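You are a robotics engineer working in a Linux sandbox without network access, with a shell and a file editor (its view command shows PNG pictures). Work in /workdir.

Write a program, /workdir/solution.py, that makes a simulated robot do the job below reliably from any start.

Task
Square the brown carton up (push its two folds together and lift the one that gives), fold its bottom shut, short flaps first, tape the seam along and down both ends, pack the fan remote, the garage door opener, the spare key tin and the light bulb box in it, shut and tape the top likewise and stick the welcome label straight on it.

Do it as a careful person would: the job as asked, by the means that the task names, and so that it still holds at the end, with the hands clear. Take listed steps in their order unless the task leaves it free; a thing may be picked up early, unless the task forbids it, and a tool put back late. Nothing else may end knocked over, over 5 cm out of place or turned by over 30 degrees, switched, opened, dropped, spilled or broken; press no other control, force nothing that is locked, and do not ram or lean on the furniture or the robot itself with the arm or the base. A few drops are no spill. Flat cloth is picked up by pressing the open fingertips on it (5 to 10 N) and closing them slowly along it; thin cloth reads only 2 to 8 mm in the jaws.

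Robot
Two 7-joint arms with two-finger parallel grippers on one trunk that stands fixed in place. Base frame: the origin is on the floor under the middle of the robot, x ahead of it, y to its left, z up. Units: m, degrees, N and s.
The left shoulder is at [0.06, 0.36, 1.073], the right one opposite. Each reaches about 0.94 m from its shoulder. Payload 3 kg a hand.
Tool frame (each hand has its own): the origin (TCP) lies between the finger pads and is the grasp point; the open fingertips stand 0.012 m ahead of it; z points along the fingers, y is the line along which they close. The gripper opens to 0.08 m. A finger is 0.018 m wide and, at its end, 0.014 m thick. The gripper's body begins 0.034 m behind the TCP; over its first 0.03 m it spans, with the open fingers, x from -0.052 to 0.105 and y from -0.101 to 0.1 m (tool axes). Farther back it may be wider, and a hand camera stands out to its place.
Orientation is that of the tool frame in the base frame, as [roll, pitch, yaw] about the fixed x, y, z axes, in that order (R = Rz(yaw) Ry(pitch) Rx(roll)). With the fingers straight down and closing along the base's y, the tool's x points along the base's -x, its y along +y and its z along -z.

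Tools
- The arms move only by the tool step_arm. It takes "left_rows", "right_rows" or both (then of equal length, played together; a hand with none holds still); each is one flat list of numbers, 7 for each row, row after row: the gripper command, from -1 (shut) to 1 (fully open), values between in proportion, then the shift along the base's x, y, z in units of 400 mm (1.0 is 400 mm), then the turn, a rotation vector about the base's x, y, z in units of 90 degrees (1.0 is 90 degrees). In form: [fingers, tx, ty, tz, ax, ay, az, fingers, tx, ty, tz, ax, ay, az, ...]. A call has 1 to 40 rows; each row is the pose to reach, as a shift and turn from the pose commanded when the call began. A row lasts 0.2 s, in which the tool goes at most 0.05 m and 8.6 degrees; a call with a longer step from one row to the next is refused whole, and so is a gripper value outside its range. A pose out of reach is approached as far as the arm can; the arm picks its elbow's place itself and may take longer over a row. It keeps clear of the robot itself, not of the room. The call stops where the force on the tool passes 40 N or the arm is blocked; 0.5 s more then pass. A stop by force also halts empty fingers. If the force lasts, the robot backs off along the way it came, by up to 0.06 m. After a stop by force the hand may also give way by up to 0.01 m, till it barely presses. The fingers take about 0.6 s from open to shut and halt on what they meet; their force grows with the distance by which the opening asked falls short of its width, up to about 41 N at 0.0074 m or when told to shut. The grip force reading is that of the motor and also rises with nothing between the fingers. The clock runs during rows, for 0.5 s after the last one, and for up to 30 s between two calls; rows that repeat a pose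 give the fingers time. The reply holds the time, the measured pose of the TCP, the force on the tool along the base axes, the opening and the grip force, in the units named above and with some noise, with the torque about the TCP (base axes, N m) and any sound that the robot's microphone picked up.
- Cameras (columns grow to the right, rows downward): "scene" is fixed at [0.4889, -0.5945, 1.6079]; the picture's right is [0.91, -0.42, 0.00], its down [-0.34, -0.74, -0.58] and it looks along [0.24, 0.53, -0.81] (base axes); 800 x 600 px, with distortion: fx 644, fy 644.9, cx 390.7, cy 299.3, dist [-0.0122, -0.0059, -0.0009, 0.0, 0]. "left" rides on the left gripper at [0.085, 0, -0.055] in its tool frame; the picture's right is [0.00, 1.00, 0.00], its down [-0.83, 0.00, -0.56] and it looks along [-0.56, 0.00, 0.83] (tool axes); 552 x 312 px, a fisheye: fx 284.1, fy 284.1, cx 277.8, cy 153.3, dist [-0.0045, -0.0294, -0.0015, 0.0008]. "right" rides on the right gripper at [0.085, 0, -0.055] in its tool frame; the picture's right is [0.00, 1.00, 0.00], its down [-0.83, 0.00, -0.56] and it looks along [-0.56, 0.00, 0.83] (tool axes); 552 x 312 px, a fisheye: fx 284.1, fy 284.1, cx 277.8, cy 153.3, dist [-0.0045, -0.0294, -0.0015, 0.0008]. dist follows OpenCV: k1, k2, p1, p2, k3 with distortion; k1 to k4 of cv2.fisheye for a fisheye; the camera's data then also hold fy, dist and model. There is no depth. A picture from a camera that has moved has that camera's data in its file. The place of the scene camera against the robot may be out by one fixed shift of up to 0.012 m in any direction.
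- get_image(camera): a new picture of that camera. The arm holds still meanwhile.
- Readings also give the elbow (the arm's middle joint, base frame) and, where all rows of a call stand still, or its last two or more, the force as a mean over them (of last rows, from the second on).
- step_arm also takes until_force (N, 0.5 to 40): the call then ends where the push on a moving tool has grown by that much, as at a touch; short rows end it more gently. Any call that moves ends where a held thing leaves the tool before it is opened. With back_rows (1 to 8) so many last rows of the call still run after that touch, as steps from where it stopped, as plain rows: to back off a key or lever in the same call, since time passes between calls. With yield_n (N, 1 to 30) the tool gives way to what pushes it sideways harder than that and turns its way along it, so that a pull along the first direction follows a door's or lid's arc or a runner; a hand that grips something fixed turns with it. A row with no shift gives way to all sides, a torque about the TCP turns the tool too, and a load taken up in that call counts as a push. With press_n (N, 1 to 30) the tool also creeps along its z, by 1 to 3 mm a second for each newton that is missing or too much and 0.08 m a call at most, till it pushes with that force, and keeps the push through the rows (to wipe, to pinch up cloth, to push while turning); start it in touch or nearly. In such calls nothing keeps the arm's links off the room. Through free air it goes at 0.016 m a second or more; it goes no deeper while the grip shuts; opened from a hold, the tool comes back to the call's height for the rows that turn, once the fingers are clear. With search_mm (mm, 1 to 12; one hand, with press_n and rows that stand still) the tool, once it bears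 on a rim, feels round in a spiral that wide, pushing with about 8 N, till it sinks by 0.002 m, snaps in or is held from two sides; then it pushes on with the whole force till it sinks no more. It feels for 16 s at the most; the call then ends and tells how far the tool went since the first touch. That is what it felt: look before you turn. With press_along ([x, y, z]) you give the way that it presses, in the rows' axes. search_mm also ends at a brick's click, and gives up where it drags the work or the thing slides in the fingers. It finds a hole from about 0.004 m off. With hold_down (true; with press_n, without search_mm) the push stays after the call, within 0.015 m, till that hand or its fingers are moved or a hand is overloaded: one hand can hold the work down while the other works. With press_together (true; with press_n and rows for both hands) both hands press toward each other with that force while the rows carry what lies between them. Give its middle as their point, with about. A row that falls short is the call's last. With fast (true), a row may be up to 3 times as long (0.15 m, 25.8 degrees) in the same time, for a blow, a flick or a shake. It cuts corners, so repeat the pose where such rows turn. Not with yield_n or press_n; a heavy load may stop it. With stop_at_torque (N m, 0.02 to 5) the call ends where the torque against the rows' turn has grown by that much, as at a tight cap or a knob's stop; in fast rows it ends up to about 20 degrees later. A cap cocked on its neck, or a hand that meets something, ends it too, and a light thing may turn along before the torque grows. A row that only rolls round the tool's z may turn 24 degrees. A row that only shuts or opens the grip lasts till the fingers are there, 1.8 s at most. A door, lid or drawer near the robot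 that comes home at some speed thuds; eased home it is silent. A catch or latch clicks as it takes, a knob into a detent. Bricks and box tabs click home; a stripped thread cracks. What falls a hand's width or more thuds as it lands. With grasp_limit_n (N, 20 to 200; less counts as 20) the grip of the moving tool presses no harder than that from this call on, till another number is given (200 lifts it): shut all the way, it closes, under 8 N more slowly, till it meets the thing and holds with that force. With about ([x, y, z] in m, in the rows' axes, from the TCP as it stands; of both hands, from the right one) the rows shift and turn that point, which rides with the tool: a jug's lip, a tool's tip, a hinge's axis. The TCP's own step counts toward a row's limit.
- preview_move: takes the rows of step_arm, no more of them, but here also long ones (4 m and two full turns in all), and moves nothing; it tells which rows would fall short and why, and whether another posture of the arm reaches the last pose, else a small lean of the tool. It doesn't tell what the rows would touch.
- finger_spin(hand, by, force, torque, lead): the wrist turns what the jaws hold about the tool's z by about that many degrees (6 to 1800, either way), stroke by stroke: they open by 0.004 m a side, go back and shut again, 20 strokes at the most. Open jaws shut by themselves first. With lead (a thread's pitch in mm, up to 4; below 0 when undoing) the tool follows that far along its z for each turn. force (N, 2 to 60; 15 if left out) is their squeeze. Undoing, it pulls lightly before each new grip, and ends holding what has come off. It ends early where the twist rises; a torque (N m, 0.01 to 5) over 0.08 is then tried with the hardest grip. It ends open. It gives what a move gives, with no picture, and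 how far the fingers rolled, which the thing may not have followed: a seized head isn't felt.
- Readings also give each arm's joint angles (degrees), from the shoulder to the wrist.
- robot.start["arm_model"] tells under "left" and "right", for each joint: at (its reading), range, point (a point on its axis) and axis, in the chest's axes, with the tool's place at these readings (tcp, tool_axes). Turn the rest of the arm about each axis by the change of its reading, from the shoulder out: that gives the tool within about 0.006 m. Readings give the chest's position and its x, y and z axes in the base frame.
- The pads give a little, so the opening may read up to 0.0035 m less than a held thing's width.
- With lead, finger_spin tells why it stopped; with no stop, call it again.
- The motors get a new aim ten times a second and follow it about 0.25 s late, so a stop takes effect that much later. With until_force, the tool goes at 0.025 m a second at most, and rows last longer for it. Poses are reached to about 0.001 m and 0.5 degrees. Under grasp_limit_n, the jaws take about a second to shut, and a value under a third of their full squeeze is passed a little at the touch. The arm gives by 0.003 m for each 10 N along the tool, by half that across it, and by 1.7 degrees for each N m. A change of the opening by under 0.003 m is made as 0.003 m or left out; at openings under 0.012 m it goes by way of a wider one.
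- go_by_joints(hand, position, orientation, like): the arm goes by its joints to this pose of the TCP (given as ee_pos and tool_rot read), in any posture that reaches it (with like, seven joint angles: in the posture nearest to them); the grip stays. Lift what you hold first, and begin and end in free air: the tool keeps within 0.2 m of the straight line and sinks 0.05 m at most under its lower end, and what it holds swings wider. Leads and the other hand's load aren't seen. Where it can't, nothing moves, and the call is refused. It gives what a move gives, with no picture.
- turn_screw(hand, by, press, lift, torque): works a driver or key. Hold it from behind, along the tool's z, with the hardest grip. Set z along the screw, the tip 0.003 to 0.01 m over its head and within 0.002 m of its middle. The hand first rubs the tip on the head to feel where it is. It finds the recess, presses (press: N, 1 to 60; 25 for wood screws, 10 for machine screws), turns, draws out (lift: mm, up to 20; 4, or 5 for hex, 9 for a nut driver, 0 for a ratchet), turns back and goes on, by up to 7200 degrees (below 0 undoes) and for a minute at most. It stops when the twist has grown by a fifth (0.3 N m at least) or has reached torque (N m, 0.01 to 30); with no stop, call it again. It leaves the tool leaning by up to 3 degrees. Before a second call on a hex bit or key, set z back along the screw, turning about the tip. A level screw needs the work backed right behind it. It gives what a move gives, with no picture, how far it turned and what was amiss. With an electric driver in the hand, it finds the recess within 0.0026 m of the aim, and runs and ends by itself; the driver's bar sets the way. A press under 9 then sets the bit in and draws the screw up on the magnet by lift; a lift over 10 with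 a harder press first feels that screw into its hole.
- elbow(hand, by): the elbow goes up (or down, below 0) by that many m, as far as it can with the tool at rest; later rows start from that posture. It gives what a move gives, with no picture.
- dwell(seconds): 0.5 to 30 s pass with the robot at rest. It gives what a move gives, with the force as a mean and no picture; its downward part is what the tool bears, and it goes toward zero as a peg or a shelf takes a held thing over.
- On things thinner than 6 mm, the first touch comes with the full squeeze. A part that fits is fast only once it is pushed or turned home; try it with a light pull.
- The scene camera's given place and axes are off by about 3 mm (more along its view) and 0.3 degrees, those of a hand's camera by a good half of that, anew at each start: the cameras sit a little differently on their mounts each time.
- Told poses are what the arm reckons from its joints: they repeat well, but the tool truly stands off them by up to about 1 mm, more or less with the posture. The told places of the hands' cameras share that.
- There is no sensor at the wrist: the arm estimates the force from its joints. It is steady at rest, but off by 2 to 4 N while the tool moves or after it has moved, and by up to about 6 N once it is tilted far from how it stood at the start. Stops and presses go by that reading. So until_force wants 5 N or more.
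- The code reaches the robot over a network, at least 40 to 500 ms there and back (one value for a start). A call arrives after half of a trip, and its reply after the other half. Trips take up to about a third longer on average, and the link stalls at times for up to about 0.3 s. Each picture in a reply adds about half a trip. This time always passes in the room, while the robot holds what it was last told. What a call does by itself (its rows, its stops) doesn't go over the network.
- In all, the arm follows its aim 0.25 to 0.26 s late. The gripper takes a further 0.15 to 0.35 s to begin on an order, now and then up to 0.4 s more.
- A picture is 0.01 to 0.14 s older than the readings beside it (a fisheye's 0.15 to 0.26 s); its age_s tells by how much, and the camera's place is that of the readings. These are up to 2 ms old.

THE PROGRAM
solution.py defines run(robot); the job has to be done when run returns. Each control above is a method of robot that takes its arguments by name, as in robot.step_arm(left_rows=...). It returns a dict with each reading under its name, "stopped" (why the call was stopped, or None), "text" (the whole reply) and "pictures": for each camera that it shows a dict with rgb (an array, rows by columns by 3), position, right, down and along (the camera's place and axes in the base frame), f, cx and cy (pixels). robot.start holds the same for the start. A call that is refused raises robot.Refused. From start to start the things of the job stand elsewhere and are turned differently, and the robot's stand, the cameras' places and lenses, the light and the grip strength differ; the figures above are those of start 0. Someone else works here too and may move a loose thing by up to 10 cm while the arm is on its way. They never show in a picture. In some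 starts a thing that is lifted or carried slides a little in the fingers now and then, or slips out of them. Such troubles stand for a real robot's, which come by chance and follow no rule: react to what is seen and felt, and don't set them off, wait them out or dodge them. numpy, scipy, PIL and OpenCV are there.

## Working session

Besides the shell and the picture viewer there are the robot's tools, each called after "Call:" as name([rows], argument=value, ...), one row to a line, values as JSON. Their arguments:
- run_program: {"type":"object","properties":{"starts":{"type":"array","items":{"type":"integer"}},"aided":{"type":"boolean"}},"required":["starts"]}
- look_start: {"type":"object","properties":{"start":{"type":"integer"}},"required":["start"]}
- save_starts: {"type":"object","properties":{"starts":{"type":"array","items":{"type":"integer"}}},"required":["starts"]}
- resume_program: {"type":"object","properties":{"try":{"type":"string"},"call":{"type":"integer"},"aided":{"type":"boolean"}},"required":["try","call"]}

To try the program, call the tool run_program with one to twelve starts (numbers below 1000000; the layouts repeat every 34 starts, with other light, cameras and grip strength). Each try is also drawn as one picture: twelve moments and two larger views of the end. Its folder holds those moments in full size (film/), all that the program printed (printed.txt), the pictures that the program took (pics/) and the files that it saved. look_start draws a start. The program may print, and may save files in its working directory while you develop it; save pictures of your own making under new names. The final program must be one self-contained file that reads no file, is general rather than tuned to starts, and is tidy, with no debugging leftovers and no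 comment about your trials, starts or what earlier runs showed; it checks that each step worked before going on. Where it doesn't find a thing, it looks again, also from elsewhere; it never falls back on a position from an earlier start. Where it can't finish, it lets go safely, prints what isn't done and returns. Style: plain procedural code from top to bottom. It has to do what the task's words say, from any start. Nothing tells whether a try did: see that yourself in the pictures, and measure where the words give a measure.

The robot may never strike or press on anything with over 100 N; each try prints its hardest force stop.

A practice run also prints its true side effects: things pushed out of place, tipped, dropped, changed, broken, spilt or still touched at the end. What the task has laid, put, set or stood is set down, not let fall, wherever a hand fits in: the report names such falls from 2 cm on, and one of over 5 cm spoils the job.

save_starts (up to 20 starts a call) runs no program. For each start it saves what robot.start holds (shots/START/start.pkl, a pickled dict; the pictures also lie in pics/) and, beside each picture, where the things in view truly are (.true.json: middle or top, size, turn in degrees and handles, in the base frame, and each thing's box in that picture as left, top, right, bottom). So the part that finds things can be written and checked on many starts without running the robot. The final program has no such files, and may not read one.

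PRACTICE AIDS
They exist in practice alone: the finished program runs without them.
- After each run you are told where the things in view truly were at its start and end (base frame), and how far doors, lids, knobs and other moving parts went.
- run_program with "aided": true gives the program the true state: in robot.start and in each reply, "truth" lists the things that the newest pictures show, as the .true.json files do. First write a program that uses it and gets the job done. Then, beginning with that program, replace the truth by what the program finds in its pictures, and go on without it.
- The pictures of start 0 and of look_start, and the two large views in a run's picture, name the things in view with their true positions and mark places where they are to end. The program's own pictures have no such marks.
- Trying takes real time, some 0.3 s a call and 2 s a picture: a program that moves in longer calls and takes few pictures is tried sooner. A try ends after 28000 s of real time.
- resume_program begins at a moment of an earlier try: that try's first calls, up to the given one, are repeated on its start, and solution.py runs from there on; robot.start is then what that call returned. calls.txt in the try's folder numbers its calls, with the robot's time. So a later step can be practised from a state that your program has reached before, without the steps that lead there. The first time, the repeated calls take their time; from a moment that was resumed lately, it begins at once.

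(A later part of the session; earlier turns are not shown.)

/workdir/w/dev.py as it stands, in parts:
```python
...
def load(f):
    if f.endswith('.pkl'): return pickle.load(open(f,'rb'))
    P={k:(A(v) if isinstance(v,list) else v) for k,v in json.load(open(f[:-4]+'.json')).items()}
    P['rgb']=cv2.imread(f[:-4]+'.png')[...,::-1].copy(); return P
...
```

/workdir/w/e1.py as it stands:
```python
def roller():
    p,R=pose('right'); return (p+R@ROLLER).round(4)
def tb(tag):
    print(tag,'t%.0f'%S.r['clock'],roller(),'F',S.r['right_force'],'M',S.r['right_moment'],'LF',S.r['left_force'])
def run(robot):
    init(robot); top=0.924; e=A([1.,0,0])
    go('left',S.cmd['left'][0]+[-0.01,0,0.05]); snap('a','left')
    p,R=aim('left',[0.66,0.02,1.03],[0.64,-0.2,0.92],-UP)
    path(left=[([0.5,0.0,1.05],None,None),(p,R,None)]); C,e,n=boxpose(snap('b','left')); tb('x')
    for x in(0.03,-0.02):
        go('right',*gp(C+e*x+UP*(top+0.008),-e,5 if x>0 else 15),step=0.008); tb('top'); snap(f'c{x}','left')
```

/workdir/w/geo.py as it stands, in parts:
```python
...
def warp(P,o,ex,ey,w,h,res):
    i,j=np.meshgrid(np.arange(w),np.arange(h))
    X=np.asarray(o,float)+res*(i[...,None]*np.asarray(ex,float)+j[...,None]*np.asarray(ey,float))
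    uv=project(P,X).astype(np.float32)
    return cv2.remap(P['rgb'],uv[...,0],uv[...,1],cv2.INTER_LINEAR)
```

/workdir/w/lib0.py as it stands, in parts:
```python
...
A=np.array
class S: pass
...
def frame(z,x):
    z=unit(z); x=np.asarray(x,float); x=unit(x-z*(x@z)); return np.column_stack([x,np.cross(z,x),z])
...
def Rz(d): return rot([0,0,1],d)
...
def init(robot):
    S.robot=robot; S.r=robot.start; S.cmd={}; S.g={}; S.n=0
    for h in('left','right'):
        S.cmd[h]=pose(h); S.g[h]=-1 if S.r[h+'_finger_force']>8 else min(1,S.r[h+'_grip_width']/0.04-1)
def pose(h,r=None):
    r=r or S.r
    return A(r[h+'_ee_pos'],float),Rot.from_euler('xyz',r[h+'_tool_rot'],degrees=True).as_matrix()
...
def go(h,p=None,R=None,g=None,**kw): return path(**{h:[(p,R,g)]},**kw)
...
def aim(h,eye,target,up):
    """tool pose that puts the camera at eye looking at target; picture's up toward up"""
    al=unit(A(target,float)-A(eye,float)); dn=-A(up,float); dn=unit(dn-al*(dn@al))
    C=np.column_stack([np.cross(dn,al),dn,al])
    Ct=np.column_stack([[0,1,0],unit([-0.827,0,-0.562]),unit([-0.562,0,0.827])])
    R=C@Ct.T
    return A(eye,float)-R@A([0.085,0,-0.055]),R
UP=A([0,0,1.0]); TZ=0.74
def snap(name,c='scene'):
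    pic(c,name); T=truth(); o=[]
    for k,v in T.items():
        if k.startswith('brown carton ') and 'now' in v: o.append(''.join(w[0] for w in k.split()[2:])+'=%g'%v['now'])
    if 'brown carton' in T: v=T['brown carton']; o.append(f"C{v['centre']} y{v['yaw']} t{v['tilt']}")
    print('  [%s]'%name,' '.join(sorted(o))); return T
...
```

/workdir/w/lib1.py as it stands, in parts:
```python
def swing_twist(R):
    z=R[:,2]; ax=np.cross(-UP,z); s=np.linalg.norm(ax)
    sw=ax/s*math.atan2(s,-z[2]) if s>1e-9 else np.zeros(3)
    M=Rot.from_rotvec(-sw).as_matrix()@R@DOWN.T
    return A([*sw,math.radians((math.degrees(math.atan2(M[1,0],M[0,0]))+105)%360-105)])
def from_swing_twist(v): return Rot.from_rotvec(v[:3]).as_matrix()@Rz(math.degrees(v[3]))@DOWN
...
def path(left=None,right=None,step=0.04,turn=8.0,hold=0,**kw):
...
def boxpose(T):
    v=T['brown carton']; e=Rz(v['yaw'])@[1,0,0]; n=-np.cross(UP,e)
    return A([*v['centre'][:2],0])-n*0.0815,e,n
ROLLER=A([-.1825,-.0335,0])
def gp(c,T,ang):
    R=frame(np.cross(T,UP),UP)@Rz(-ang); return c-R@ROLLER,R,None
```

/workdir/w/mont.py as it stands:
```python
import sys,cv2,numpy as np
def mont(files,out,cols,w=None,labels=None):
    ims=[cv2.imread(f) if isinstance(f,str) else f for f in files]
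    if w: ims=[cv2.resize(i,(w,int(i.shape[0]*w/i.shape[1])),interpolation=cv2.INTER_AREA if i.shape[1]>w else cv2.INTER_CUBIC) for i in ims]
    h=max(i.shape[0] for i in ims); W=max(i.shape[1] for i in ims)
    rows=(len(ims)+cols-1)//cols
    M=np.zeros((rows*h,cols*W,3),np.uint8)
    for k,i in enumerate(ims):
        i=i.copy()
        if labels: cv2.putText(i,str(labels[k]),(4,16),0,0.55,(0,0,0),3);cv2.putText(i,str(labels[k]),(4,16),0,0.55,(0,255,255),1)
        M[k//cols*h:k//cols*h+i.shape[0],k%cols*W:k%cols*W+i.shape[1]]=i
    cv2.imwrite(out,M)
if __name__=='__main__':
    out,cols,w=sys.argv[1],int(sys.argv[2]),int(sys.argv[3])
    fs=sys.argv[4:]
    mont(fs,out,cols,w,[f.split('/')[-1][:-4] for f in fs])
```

View /workdir/w/t.png

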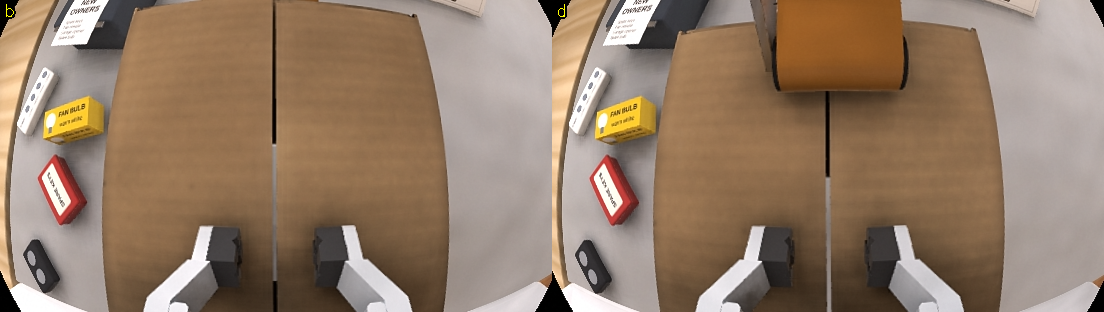

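```bash
cd /workdir; sed -i 's/M\[0,0\]))+105)%360-105)/M[0,0]))+255)%360-255)/' w/lib1.py; grep -c "255)%360" w/lib1.py; sed -i "s/'t%.0f'%S.r\['clock'\],roller/roller/" w/e1.py; cat w/lib0.py w/lib1.py w/e1.py > solution.py
```

```text
1
```

Call:
resume_program(try="runs/027_start19", call=163, aided=true)

```text
start 19: the program crashed; ended at 243 s after 4 calls; force stops 0; side effects: ho gun is still touched; picture: runs/029_start19/film.png
truly, at the start (base frame, m): brown carton middle [0.634, -0.133, 0.742], turned -83.0 degrees; fan remote middle [0.723, 0.176, 0.75], turned -26.0 degrees; brown carton inside top [0.59, -0.139, 0.823], turned -83.0 degrees; garage door opener middle [0.478, 0.138, 0.75], turned 42.0 degrees; spare key tin middle [0.593, 0.082, 0.752], turned 43.0 degrees; light bulb box middle [0.679, 0.067, 0.759], turned -82.0 degrees; welcome label middle [0.821, 0.051, 0.815], turned -100.0 degrees; globe bulb middle [0.53, 0.438, 0.772], turned -90.0 degrees; brown carton back bottom flap middle [0.564, -0.304, 0.751], turned to 0.0 degrees (shut 90.0, open 0.0); brown carton back wall middle [0.654, -0.292, 0.751], turned to 178.0 degrees (shut 90.0, open 0.0); brown carton right bottom flap middle [0.571, -0.333, 0.745], turned to -0.0 degrees (shut 90.0, open 0.0); brown carton right wall middle [0.658, -0.322, 0.745], turned to 2.0 degrees (shut 90.0, open 0.0); finial nut middle [0.53, 0.482, 0.774], turned -90.0 degrees; brown carton back top flap middle [0.745, -0.28, 0.751], turned to 0.0 degrees (shut 90.0, open 0.0); center post middle [0.53, 0.525, 0.791], turned -90.0 degrees; brown carton right top flap middle [0.745, -0.311, 0.745], turned to -0.0 degrees (shut 90.0, open 0.0)
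truly, at the end (base frame, m): brown carton middle [0.571, -0.279, 0.871], turned 1.0 degrees; fan remote middle [0.723, 0.176, 0.75], turned -26.0 degrees; brown carton inside top [0.569, -0.197, 0.916], turned 1.0 degrees; garage door opener middle [0.478, 0.138, 0.75], turned 42.0 degrees; spare key tin middle [0.593, 0.082, 0.752], turned 43.0 degrees; light bulb box middle [0.681, 0.067, 0.759], turned -80.0 degrees; welcome label middle [0.821, 0.051, 0.815], turned -100.0 degrees; red tape gun middle [0.712, -0.197, 1.07], turned -170.0 degrees; brown carton back bottom flap middle [0.569, -0.156, 0.922], turned to 90.3 degrees (shut 90.0, open 0.0); brown carton right bottom flap middle [0.641, -0.196, 0.918], turned to 90.6 degrees (shut 90.0, open 0.0); brown carton back wall middle [0.568, -0.115, 0.871], turned to 90.0 degrees (shut 90.0, open 0.0); brown carton right wall middle [0.681, -0.195, 0.871], turned to 90.0 degrees (shut 90.0, open 0.0); brown carton front bottom flap middle [0.57, -0.238, 0.922], turned to 90.2 degrees (shut 90.0, open 0.0); brown carton left bottom flap middle [0.498, -0.198, 0.918], turned to 90.4 degrees (shut 90.0, open 0.0); brown carton back top flap middle [0.568, -0.116, 0.78], turned to 1.0 degrees (shut 90.0, open 0.0); brown carton right top flap middle [0.681, -0.195, 0.784], turned to -0.0 degrees (shut 90.0, open 0.0)
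truly, parts that move: brown carton back bottom flap turns from 90 (shut) to 0 (open) degrees: 0 at the start, 0 to 90.3 on the way, 90.3 at the end; brown carton back wall turns from 90 (shut) to 0 (open) degrees: 178 at the start, 90 to 178 on the way, 90 at the end; brown carton right bottom flap turns from 90 (shut) to 0 (open) degrees: -0 at the start, -0 to 90.7 on the way, 90.6 at the end; brown carton right wall turns from 90 (shut) to 0 (open) degrees: 2 at the start, 2 to 90 on the way, 90 at the end; brown carton back top flap turns from 90 (shut) to 0 (open) degrees: 0 at the start, 0 to 1 on the way, 1 at the end; brown carton right top flap turns from 90 (shut) to 0 (open) degrees: -0 at the start, -0 to -0 on the way, -0 at the end; brown carton front bottom flap turns from 90 (shut) to 0 (open) degrees: 90.2 at the start, 90.2 to 90.2 on the way, 90.2 at the end; brown carton left bottom flap turns from 90 (shut) to 0 (open) degrees: 90.4 at the start, 90.4 to 90.4 on the way, 90.4 at the end
  [a] C[0.571, -0.279, 0.871] y1.0 t90 bbf=90.3 bw=90 fbf=90.2 ftf=0.9 lbf=90.4 lw=90 rbf=90.7 rw=90
  [b] C[0.571, -0.279, 0.871] y1.0 t90 bbf=90.3 btf=1 bw=90 fbf=90.2 lbf=90.4 lw=90 rbf=90.6 rtf=-0 rw=90
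Traceback (most recent call last):
  File "solution.py", line 165, in run
    path(left=[([0.5,0.0,1.05],None,None),(p,R,None)]); C,e,n=boxpose(snap('b','left')); tb('x')
                                                                                         ~~^^^^^
  File "solution.py", line 160, in tb
    print(tag,roller(),'F',S.r['right_force'],'M',S.r['right_moment'],'LF',S.r['left_force'])
              ~~~~~~^^
  File "solution.py", line 158, in roller
    p,R=pose('right'); return (p+R@ROLLER).round(4)
        ~~~~^^^^^^^^^
  File "solution.py", line 21, in pose
    return A(r[h+'_ee_pos'],float),Rot.from_euler('xyz',r[h+'_tool_rot'],degrees=True).as_matrix()
             ~^^^^^^^^^^^^^
KeyError: 'right_ee_pos'
```

```bash
cd /workdir; d=$(ls -d runs/* | tail -1); echo $d; tail -1 $d/calls.txt; python w/mont.py w/t.png 2 552 $d/a.png $d/b.png $d/c0.03.png $d/c-0.02.png
```

```text
runs/029_start19
167 243.4 s get_image[ WARN:0@0.015] global loadsave.cpp:275 findDecoder imread_('runs/029_start19/c0.03.png'): can't open/read file: check file path/integrity
[ WARN:0@0.015] global loadsave.cpp:275 findDecoder imread_('runs/029_start19/c-0.02.png'): can't open/read file: check file path/integrity
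Traceback (most recent call last):
  File "/workdir/w/mont.py", line 16, in <module>
    mont(fs,out,cols,w,[f.split('/')[-1][:-4] for f in fs])
    ~~~~^^^^^^^^^^^^^^^^^^^^^^^^^^^^^^^^^^^^^^^^^^^^^^^^^^^
  File "/workdir/w/mont.py", line 4, in mont
    if w: ims=[cv2.resize(i,(w,int(i.shape[0]*w/i.shape[1])),interpolation=cv2.INTER_AREA if i.shape[1]>w else cv2.INTER_CUBIC) for i in ims]
                                   ^^^^^^^
AttributeError: 'NoneType' object has no attribute 'shape'
```

View /workdir/w/t.png

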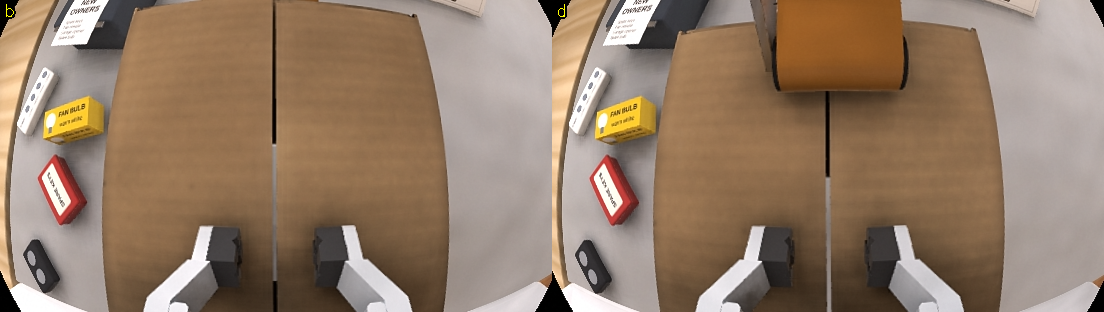

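```bash
cd /workdir; cat >> w/lib1.py <<'E'
def pic(c,name=None):
    S.rp=S.robot.get_image(camera=c); P=S.rp['pictures'][c]
    if name:
        cv2.imwrite(name+'.png',P['rgb'][...,::-1]); pickle.dump(P,open(name+'.pkl','wb'))
    return P
def truth(r=None):
    t=(r or S.rp).get('truth') or []
    if isinstance(t,dict): t=t.get('things',t)
    return {x['name']:x for x in t}
def roller():
    p,R=pose('right'); return (p+R@ROLLER).round(4)
def tb(tag):
    print(tag,roller(),'F',S.r['right_force'],'M',S.r['right_moment'],'LF',S.r['left_force'])
E
cat > w/v.sh <<'E'
#!/bin/bash
# v.sh cols width names...  -> montage of pictures of the newest run
cd /workdir; d=$(ls -d runs/* | tail -1); echo $d; tail -1 $d/calls.txt; c=$1; w=$2; shift 2; rm -f w/t.png
f=(); for n in "$@"; do [ -f $d/$n.png ] && f+=($d/$n.png); done
python w/mont.py w/t.png $c $w "${f[@]}"
E
chmod +x w/v.sh
cat > w/e1.py <<'E'
def run(robot):
    init(robot); top=0.924; e=A([1.,0,0])
    go('left',S.cmd['left'][0]+[-0.01,0,0.05])
    p,R=aim('left',[0.66,0.0,1.03],[0.62,-0.2,0.92],-UP)
    path(left=[([0.5,0.0,1.05],None,None),(p,R,None)]); C,e,n=boxpose(snap('b','left')); tb('x')
    for k,x in enumerate((0.03,-0.02,-0.08)):
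        go('right',*gp(C+e*x+UP*(top+0.008),-e,(5,15,30)[k]),step=0.008); tb('top'); snap(f'c{k}','left')
E
cat w/lib0.py w/lib1.py w/e1.py > solution.py
```

```text
(no output)
```

Call:
resume_program(try="runs/027_start19", call=163, aided=true)

```text
start 19: the program ran to its end; ended at 253 s after 9 calls; force stops 0; side effects: ho gun is still touched; picture: runs/030_start19/film.png
truly, at the start (base frame, m): brown carton middle [0.634, -0.133, 0.742], turned -83.0 degrees; fan remote middle [0.723, 0.176, 0.75], turned -26.0 degrees; brown carton inside top [0.59, -0.139, 0.823], turned -83.0 degrees; garage door opener middle [0.478, 0.138, 0.75], turned 42.0 degrees; spare key tin middle [0.593, 0.082, 0.752], turned 43.0 degrees; light bulb box middle [0.679, 0.067, 0.759], turned -82.0 degrees; welcome label middle [0.821, 0.051, 0.815], turned -100.0 degrees; globe bulb middle [0.53, 0.438, 0.772], turned -90.0 degrees; brown carton back bottom flap middle [0.564, -0.304, 0.751], turned to 0.0 degrees (shut 90.0, open 0.0); brown carton back wall middle [0.654, -0.292, 0.751], turned to 178.0 degrees (shut 90.0, open 0.0); brown carton right bottom flap middle [0.571, -0.333, 0.745], turned to -0.0 degrees (shut 90.0, open 0.0); brown carton right wall middle [0.658, -0.322, 0.745], turned to 2.0 degrees (shut 90.0, open 0.0); finial nut middle [0.53, 0.482, 0.774], turned -90.0 degrees; brown carton back top flap middle [0.745, -0.28, 0.751], turned to 0.0 degrees (shut 90.0, open 0.0); center post middle [0.53, 0.525, 0.791], turned -90.0 degrees; brown carton right top flap middle [0.745, -0.311, 0.745], turned to -0.0 degrees (shut 90.0, open 0.0)
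truly, at the end (base frame, m): brown carton middle [0.57, -0.279, 0.871], turned 1.0 degrees; brown carton inside top [0.569, -0.197, 0.916], turned 1.0 degrees; garage door opener middle [0.478, 0.138, 0.75], turned 42.0 degrees; red tape gun middle [0.464, -0.2, 1.082], turned -2.0 degrees; brown carton back bottom flap middle [0.569, -0.156, 0.922], turned to 90.3 degrees (shut 90.0, open 0.0); brown carton right bottom flap middle [0.64, -0.196, 0.918], turned to 90.6 degrees (shut 90.0, open 0.0); brown carton back wall middle [0.568, -0.115, 0.871], turned to 90.0 degrees (shut 90.0, open 0.0); brown carton right wall middle [0.681, -0.195, 0.871], turned to 90.0 degrees (shut 90.0, open 0.0); brown carton front bottom flap middle [0.57, -0.238, 0.922], turned to 90.2 degrees (shut 90.0, open 0.0); brown carton left bottom flap middle [0.498, -0.198, 0.918], turned to 90.4 degrees (shut 90.0, open 0.0); brown carton left wall middle [0.457, -0.198, 0.871], turned to 90.0 degrees (shut 90.0, open 0.0); brown carton back top flap middle [0.568, -0.116, 0.78], turned to 1.0 degrees (shut 90.0, open 0.0); brown carton right top flap middle [0.681, -0.195, 0.784], turned to -0.0 degrees (shut 90.0, open 0.0); brown carton front top flap middle [0.57, -0.278, 0.78], turned to 0.9 degrees (shut 90.0, open 0.0); brown carton left top flap middle [0.457, -0.198, 0.784], turned to 0.0 degrees (shut 90.0, open 0.0); label feeder middle [0.846, 0.047, 0.777], turned -100.0 degrees
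truly, parts that move: brown carton back bottom flap turns from 90 (shut) to 0 (open) degrees: 0 at the start, 0 to 90.3 on the way, 90.3 at the end; brown carton back wall turns from 90 (shut) to 0 (open) degrees: 178 at the start, 90 to 178 on the way, 90 at the end; brown carton right bottom flap turns from 90 (shut) to 0 (open) degrees: -0 at the start, -0 to 90.7 on the way, 90.6 at the end; brown carton right wall turns from 90 (shut) to 0 (open) degrees: 2 at the start, 2 to 90 on the way, 90 at the end; brown carton back top flap turns from 90 (shut) to 0 (open) degrees: 0 at the start, 0 to 1 on the way, 1 at the end; brown carton right top flap turns from 90 (shut) to 0 (open) degrees: -0 at the start, -0 to -0 on the way, -0 at the end; brown carton front bottom flap turns from 90 (shut) to 0 (open) degrees: 90.2 at the start, 90.2 to 90.2 on the way, 90.2 at the end; brown carton left bottom flap turns from 90 (shut) to 0 (open) degrees: 90.4 at the start, 90.4 to 90.4 on the way, 90.4 at the end
  [b] C[0.571, -0.279, 0.871] y1.0 t90 bbf=90.3 btf=1 bw=90 fbf=90.2 ftf=0.9 lbf=90.4 lw=90 rbf=90.6 rtf=-0 rw=90
x [ 0.6448 -0.1962  0.9346] F [-2.4, 2.2, 5.4] M [-0.31, -0.06, -0.33] LF [-0.5, 0.1, -0.4]
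top [ 0.6017 -0.197   0.9342] F [1.4, -0.2, 10.7] M [-0.11, -0.37, -0.05] LF [-1.8, 0.0, 1.0]
  [c0] C[0.57, -0.279, 0.871] y1.0 t90 bbf=90.3 btf=1 bw=90 fbf=90.2 ftf=0.9 lbf=90.4 lw=90 rbf=90.6 rtf=-0 rw=90
top [ 0.5547 -0.1981  0.9343] F [0.8, 1.0, 8.9] M [0.04, -0.66, -0.07] LF [-1.3, 0.3, 0.5]
  [c1] C[0.57, -0.279, 0.871] y1.0 t90 bbf=90.3 btf=1 bw=90 fbf=90.2 ftf=0.9 lbf=90.4 lw=90 rbf=90.6 rtf=-0 rw=90
top [ 0.4944 -0.1993  0.9342] F [0.0, -1.0, 7.7] M [-0.33, -0.86, -0.03] LF [-1.1, 0.5, 1.9]
  [c2] C[0.57, -0.279, 0.871] y1.0 t90 bbf=90.3 btf=1 bw=90 fbf=90.2 ftf=0.9 lbf=90.4 lw=90 rbf=90.6 rtf=-0 rw=90
```

```bash
/workdir/w/v.sh 2 552 b c0 c1 c2
```

```text
runs/030_start19
172 252.7 s get_image
```

View /workdir/w/t.png

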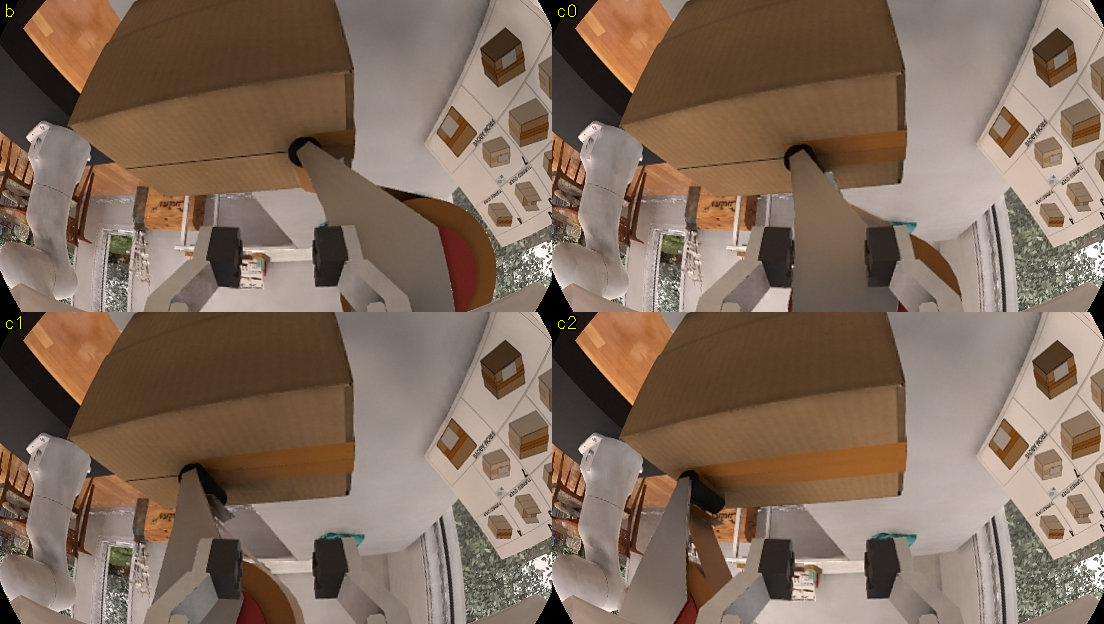

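```bash
cd /workdir
cat > w/e1.py <<'E'
def run(robot):
    init(robot); top=0.924; e=A([1.,0,0]); C=A([0.569,-0.198,0])
    R=frame(-UP-A([0,0.35,0]),[0,1,0]); T=C+e*0.055+UP*top
    path(left=[(T+UP*0.06-R[:,2]*0.012,R,0.0)]); go('left',T-UP*0.003-R[:,2]*0.012,step=0.01,hold=1); tb('hold')
    go('right',*gp(C-e*0.1135+UP*(top+0.009),-e,45),step=0.008); tb('edge')
    path(right=[gp(C-e*0.1135+UP*top+0.008*(-e*math.sin(a)+UP*math.cos(a)),-e,45+a*12) for a in np.linspace(0,math.pi/2,6)[1:]]); tb('round')
    go('right',*gp(C-e*0.121+UP*(top-0.05),-e,65),step=0.006,hold=1); tb('down'); print(S.r['right_joint angles']); snap('a','left')
    for a in(55,50,45,40,35,30,25):
        if not go('right',*gp(C-e*0.121+UP*(top-0.05),-e,a),turn=3,hold=1): break
        tb(a)
        if S.r['right_force'][0]<-14: break
    snap('b')
    go('right',*gp(C-e*0.15+UP*(top-0.05),-e,a),step=0.005,hold=1); tb('away')
    go('right',*gp(C-e*0.17+UP*(top-0.0),-e,a),step=0.01,hold=1); tb('away')
    go('left',S.cmd['left'][0]+[0,0,0.06])
    p,R=aim('left',[0.40,-0.02,0.98],[0.44,-0.2,0.9],-UP)
    path(left=[([0.56,0.0,1.02],None,None),(p,R,None)]); snap('c','left'); snap('d')
E
cat w/lib0.py w/lib1.py w/e1.py > solution.py
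```

```text
(no output)
```

Call:
resume_program(try="runs/030_start19", call=172, aided=true)

```text
start 19: the program ran to its end; ended at 281 s after 20 calls; force stops 0; side effects: ho gun is still touched; picture: runs/031_start19/film.png
truly, at the start (base frame, m): brown carton middle [0.634, -0.133, 0.742], turned -83.0 degrees; fan remote middle [0.723, 0.176, 0.75], turned -26.0 degrees; brown carton inside top [0.59, -0.139, 0.823], turned -83.0 degrees; garage door opener middle [0.478, 0.138, 0.75], turned 42.0 degrees; spare key tin middle [0.593, 0.082, 0.752], turned 43.0 degrees; light bulb box middle [0.679, 0.067, 0.759], turned -82.0 degrees; welcome label middle [0.821, 0.051, 0.815], turned -100.0 degrees; globe bulb middle [0.53, 0.438, 0.772], turned -90.0 degrees; brown carton back bottom flap middle [0.564, -0.304, 0.751], turned to 0.0 degrees (shut 90.0, open 0.0); brown carton back wall middle [0.654, -0.292, 0.751], turned to 178.0 degrees (shut 90.0, open 0.0); brown carton right bottom flap middle [0.571, -0.333, 0.745], turned to -0.0 degrees (shut 90.0, open 0.0); brown carton right wall middle [0.658, -0.322, 0.745], turned to 2.0 degrees (shut 90.0, open 0.0); finial nut middle [0.53, 0.482, 0.774], turned -90.0 degrees; brown carton back top flap middle [0.745, -0.28, 0.751], turned to 0.0 degrees (shut 90.0, open 0.0); center post middle [0.53, 0.525, 0.791], turned -90.0 degrees; brown carton right top flap middle [0.745, -0.311, 0.745], turned to -0.0 degrees (shut 90.0, open 0.0)
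truly, at the end (base frame, m): brown carton middle [0.572, -0.281, 0.871], turned 1.0 degrees; fan remote middle [0.723, 0.176, 0.75], turned -26.0 degrees; brown carton inside top [0.571, -0.199, 0.916], turned 1.0 degrees; welcome label middle [0.821, 0.051, 0.815], turned -100.0 degrees; red tape gun middle [0.391, -0.205, 1.083], turned -23.0 degrees; brown carton left bottom flap middle [0.5, -0.2, 0.918], turned to 90.4 degrees (shut 90.0, open 0.0); brown carton left wall middle [0.459, -0.2, 0.871], turned to 90.0 degrees (shut 90.0, open 0.0); brown carton back bottom flap middle [0.57, -0.158, 0.922], turned to 90.3 degrees (shut 90.0, open 0.0); brown carton back wall middle [0.57, -0.117, 0.871], turned to 90.0 degrees (shut 90.0, open 0.0); brown carton front bottom flap middle [0.572, -0.24, 0.922], turned to 90.2 degrees (shut 90.0, open 0.0); brown carton left top flap middle [0.459, -0.2, 0.784], turned to 0.0 degrees (shut 90.0, open 0.0); brown carton right bottom flap middle [0.642, -0.198, 0.918], turned to 90.6 degrees (shut 90.0, open 0.0); brown carton back top flap middle [0.57, -0.117, 0.78], turned to 0.1 degrees (shut 90.0, open 0.0); brown carton right wall middle [0.683, -0.197, 0.871], turned to 90.0 degrees (shut 90.0, open 0.0); brown carton front top flap middle [0.572, -0.28, 0.78], turned to 1.4 degrees (shut 90.0, open 0.0)
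truly, parts that move: brown carton back bottom flap turns from 90 (shut) to 0 (open) degrees: 0 at the start, 0 to 90.3 on the way, 90.3 at the end; brown carton back wall turns from 90 (shut) to 0 (open) degrees: 178 at the start, 90 to 178 on the way, 90 at the end; brown carton right bottom flap turns from 90 (shut) to 0 (open) degrees: -0 at the start, -0 to 90.7 on the way, 90.6 at the end; brown carton right wall turns from 90 (shut) to 0 (open) degrees: 2 at the start, 2 to 90 on the way, 90 at the end; brown carton back top flap turns from 90 (shut) to 0 (open) degrees: 0 at the start, -2.2 to 1 on the way, 0.1 at the end; brown carton right top flap turns from 90 (shut) to 0 (open) degrees: -0 at the start, -0 to -0 on the way, -0 at the end; brown carton front bottom flap turns from 90 (shut) to 0 (open) degrees: 90.2 at the start, 90.2 to 90.2 on the way, 90.2 at the end; brown carton left bottom flap turns from 90 (shut) to 0 (open) degrees: 90.4 at the start, 90.4 to 90.4 on the way, 90.4 at the end
hold [ 0.4935 -0.2005  0.9339] F [-1.2, -0.4, 6.6] M [-0.36, -0.62, -0.19] LF [-2.6, -0.8, 6.8]
edge [ 0.4509 -0.1992  0.9291] F [-0.6, 1.2, -1.0] M [-0.16, -0.09, -0.09] LF [-2.7, -0.9, 7.3]
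round [ 0.4474 -0.198   0.9231] F [-4.0, 2.3, -1.0] M [-0.19, 0.05, -0.26] LF [-2.3, 0.2, 7.9]
   off right [ 0.008 -0.001  0.01 ] 5 [-70.7, -28.2, 61.7, 172.2, 87.0, 117.3, -41.3]
down [ 0.4463 -0.198   0.8715] F [-2.5, 0.7, -1.0] M [-0.33, 0.17, 0.0] LF [-0.9, 0.1, 7.4]
[-70.7, -28.2, 61.7, 172.2, 87.0, 117.3, -41.3]
  [a] C[0.572, -0.281, 0.871] y1.0 t90 bbf=90.3 btf=-0.2 bw=90 fbf=90.2 ftf=2.1 lbf=90.4 ltf=0 lw=90 rbf=90.6 rw=90
55 [ 0.446  -0.198   0.8743] F [-2.4, 1.1, -3.6] M [-0.16, 0.07, -0.23] LF [-0.7, 0.0, 7.2]
50 [ 0.4462 -0.1977  0.8759] F [-4.3, 0.6, -2.5] M [-0.2, 0.03, -0.44] LF [-1.0, 0.3, 7.5]
45 [ 0.4439 -0.198   0.8766] F [-5.0, -0.2, -3.7] M [-0.13, 0.18, -0.37] LF [-0.6, 0.2, 7.4]
   off right [ 0.009 -0.001  0.01 ] 5 [-68.4, -30.9, 57.5, 164.0, 91.0, 119.7, -4.3]
40 [ 0.4418 -0.1984  0.8767] F [-6.9, 0.1, -4.1] M [-0.12, 0.42, -0.42] LF [-0.6, -0.1, 7.3]
   off right [ 0.008 -0.001  0.01 ] 5 [-69.6, -30.0, 58.5, 161.8, 91.5, 119.4, 2.1]
35 [ 0.4405 -0.1984  0.8781] F [-7.7, 1.3, -1.6] M [-0.17, 0.56, -0.29] LF [0.6, -0.3, 7.3]
   off right [ 0.008 -0.001  0.01 ] 5 [-70.3, -28.2, 59.1, 159.4, 91.9, 117.9, 8.8]
30 [ 0.4388 -0.1988  0.8792] F [-8.6, 0.8, -1.9] M [-0.18, 0.58, -0.44] LF [1.3, -0.7, 7.7]
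   off right [ 0.007 -0.001  0.011] 6 [-72.0, -26.3, 60.9, 156.8, 92.1, 116.7, 14.9]
25 [ 0.438  -0.1981  0.8813] F [-9.2, 0.7, 2.7] M [-0.26, 0.66, -0.22] LF [1.8, -0.5, 7.8]
  [b] C[0.573, -0.28, 0.871] y1.0 t90 bbf=90.3 btf=0.5 bw=90 fbf=90.2 ftf=1.3 ltf=0 lw=90 rbf=90.6 rw=90
away [ 0.414  -0.1973  0.8816] F [0.6, -1.0, -2.9] M [0.01, -0.2, 0.01] LF [0.9, -1.1, 7.8]
away [ 0.3942 -0.1973  0.9318] F [-0.3, -1.2, -2.2] M [-0.27, -0.14, -0.22] LF [0.2, -1.6, 8.3]
  [c] C[0.572, -0.281, 0.871] y1.0 t90 bbf=90.3 btf=0.1 bw=90 fbf=90.2 ftf=1.4 lbf=90.4 ltf=0 lw=90
  [d] C[0.572, -0.281, 0.871] y1.0 t90 bbf=90.3 btf=0.1 bw=90 fbf=90.2 ftf=1.4 lbf=90.4 ltf=0 lw=90 rbf=90.6 rw=90
```

```bash
/workdir/w/v.sh 2 552 c d
```

```text
runs/031_start19
192 280.8 s get_image
```

View /workdir/w/t.png

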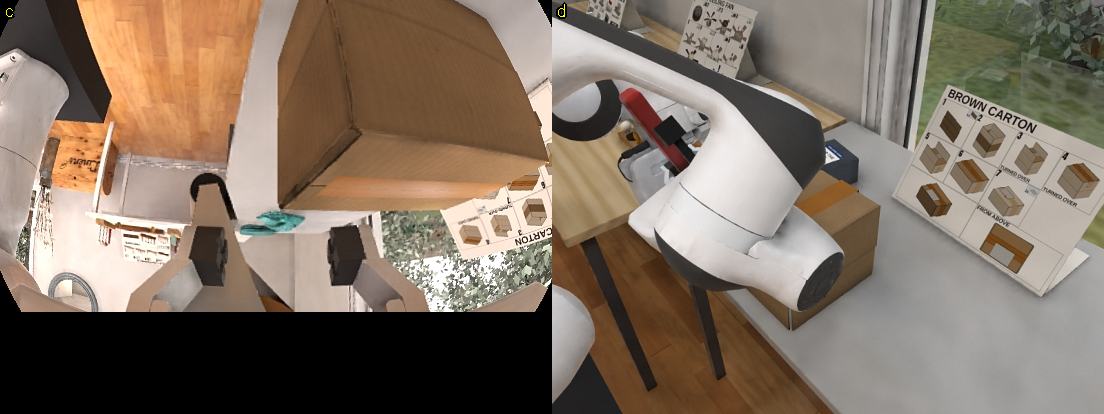

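```bash
cd /workdir/w; cat > k1.py <<'E'
from dev import *
P=load('../runs/031_start19/c.pkl')
C=A([.571,-.199,0]); e=Rz(1)@[1,0,0]; y=np.cross(UP,e)
a=warp(P,C-e*.14+y*.1+UP*.924,e,-y,560,400,.0005)
b=warp(P,C-e*.114+y*.1+UP*.94,-y,-UP,400,400,.0005)
mont([np.clip(a[...,::-1]*1.3,0,255).astype(np.uint8),np.clip(b[...,::-1]*1.6,0,255).astype(np.uint8)],'t.png',2)
E
python k1.py
```

```text
(no output)
```

View /workdir/w/t.png

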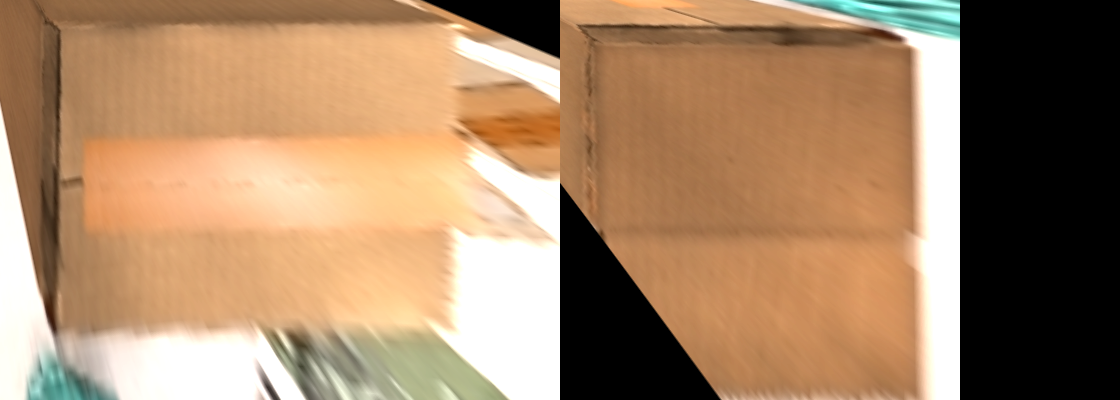

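```bash
cd /workdir; cat > w/e1.py <<'E'
def run(robot):
    init(robot); top=0.924; e=A([1.,0,0]); C=A([0.569,-0.198,0])
    p,R=aim('left',[0.77,-0.02,1.0],[0.68,-0.2,0.88],-UP)
    go('left',p,R); snap('far','left')
    p,R=aim('left',[0.41,-0.03,0.99],[0.45,-0.2,0.91],-UP)
    path(left=[([0.56,-0.02,1.0],None,None),(p,R,None)])
    for k,(x,z,a) in enumerate([(-0.1,0.007,30),(-0.112,0.007,30),(-0.117,0.005,30),(-0.117,0.005,38),(-0.117,0.005,46)]):
        go('right',*gp(C+e*x+UP*(top+z),-e,a),step=0.005,turn=4,hold=1); tb(k); pic('left',f'c{k}')
    snap('x','left')
E
cat w/lib0.py w/lib1.py w/e1.py > solution.py
```

```text
(no output)
```

Call:
resume_program(try="runs/030_start19", call=172, aided=true)

```text
start 19: the program ran to its end; ended at 267 s after 14 calls; force stops 0; side effects: ho gun is still touched; picture: runs/032_start19/film.png
truly, at the start (base frame, m): brown carton middle [0.634, -0.133, 0.742], turned -83.0 degrees; fan remote middle [0.723, 0.176, 0.75], turned -26.0 degrees; brown carton inside top [0.59, -0.139, 0.823], turned -83.0 degrees; garage door opener middle [0.478, 0.138, 0.75], turned 42.0 degrees; spare key tin middle [0.593, 0.082, 0.752], turned 43.0 degrees; light bulb box middle [0.679, 0.067, 0.759], turned -82.0 degrees; welcome label middle [0.821, 0.051, 0.815], turned -100.0 degrees; globe bulb middle [0.53, 0.438, 0.772], turned -90.0 degrees; brown carton back bottom flap middle [0.564, -0.304, 0.751], turned to 0.0 degrees (shut 90.0, open 0.0); brown carton back wall middle [0.654, -0.292, 0.751], turned to 178.0 degrees (shut 90.0, open 0.0); brown carton right bottom flap middle [0.571, -0.333, 0.745], turned to -0.0 degrees (shut 90.0, open 0.0); brown carton right wall middle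 [0.658, -0.322, 0.745], turned to 2.0 degrees (shut 90.0, open 0.0); finial nut middle [0.53, 0.482, 0.774], turned -90.0 degrees; brown carton back top flap middle [0.745, -0.28, 0.751], turned to 0.0 degrees (shut 90.0, open 0.0); center post middle [0.53, 0.525, 0.791], turned -90.0 degrees; brown carton right top flap middle [0.745, -0.311, 0.745], turned to -0.0 degrees (shut 90.0, open 0.0)
truly, at the end (base frame, m): brown carton middle [0.564, -0.279, 0.876], turned 1.0 degrees; brown carton inside top [0.561, -0.197, 0.921], turned 1.0 degrees; garage door opener middle [0.478, 0.138, 0.75], turned 42.0 degrees; welcome label middle [0.821, 0.051, 0.815], turned -100.0 degrees; red tape gun middle [0.385, -0.2, 1.067], turned -2.0 degrees; brown carton left bottom flap middle [0.49, -0.198, 0.919], turned to 90.4 degrees (shut 90.0, open 0.0); brown carton left wall middle [0.452, -0.198, 0.871], turned to 90.0 degrees (shut 90.0, open 0.0); brown carton back bottom flap middle [0.56, -0.156, 0.926], turned to 90.3 degrees (shut 90.0, open 0.0); brown carton back wall middle [0.562, -0.115, 0.876], turned to 90.0 degrees (shut 90.0, open 0.0); brown carton front bottom flap middle [0.562, -0.238, 0.926], turned to 90.2 degrees (shut 90.0, open 0.0); brown carton left top flap middle [0.455, -0.198, 0.784], turned to 0.0 degrees (shut 90.0, open 0.0); brown carton right bottom flap middle [0.632, -0.196, 0.925], turned to 90.6 degrees (shut 90.0, open 0.0); brown carton back top flap middle [0.566, -0.116, 0.785], turned to 1.1 degrees (shut 90.0, open 0.0); brown carton right wall middle [0.675, -0.195, 0.881], turned to 90.0 degrees (shut 90.0, open 0.0); brown carton front top flap middle [0.569, -0.278, 0.785], turned to 0.8 degrees (shut 90.0, open 0.0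)
truly, parts that move: brown carton back bottom flap turns from 90 (shut) to 0 (open) degrees: 0 at the start, 0 to 90.3 on the way, 90.3 at the end; brown carton back wall turns from 90 (shut) to 0 (open) degrees: 178 at the start, 90 to 178 on the way, 90 at the end; brown carton right bottom flap turns from 90 (shut) to 0 (open) degrees: -0 at the start, -0 to 90.6 on the way, 90.6 at the end; brown carton right wall turns from 90 (shut) to 0 (open) degrees: 2 at the start, 2 to 90 on the way, 90 at the end; brown carton back top flap turns from 90 (shut) to 0 (open) degrees: 0 at the start, 0 to 1.1 on the way, 1.1 at the end; brown carton right top flap turns from 90 (shut) to 0 (open) degrees: -0 at the start, -0 to -0 on the way, -0 at the end; brown carton front bottom flap turns from 90 (shut) to 0 (open) degrees: 90.2 at the start, 90.2 to 90.2 on the way, 90.2 at the end; brown carton left bottom flap turns from 90 (shut) to 0 (open) degrees: 90.4 at the start, 90.4 to 90.4 on the way, 90.4 at the end
  [far] C[0.57, -0.279, 0.871] y1.0 t90 bbf=90.3 btf=1 bw=90 fbf=90.2 lbf=90.4 lw=90 rbf=90.6 rtf=-0 rw=90
0 [ 0.472  -0.1981  0.9337] F [2.3, 0.2, 12.2] M [-0.2, -1.24, 0.01] LF [-1.6, -1.2, 0.4]
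1 [ 0.4593 -0.1982  0.934 ] F [-0.7, 0.4, 11.2] M [-0.03, -1.1, -0.18] LF [-1.5, -1.2, 0.5]
2 [ 0.4565 -0.1984  0.9333] F [0.2, 0.3, 14.6] M [-0.12, -1.47, -0.02] LF [-1.5, -1.2, 0.4]
3 [ 0.455  -0.1979  0.9322] F [0.9, 0.0, 11.8] M [-0.24, -1.34, 0.02] LF [-1.3, -1.1, 0.2]
4 [ 0.4546 -0.1979  0.9315] F [-0.4, 0.2, 11.1] M [-0.38, -1.4, -0.01] LF [-1.3, -1.1, 0.2]
  [x] C[0.564, -0.279, 0.876] y1.0 t90 bbf=90.3 btf=1.1 bw=90 fbf=90.2 ftf=0.8 lbf=90.4 ltf=0 lw=90
```

```bash
/workdir/w/v.sh 2 552 far c0 c1 c2 c3 c4
```

```text
runs/032_start19
186 267.0 s get_image
```

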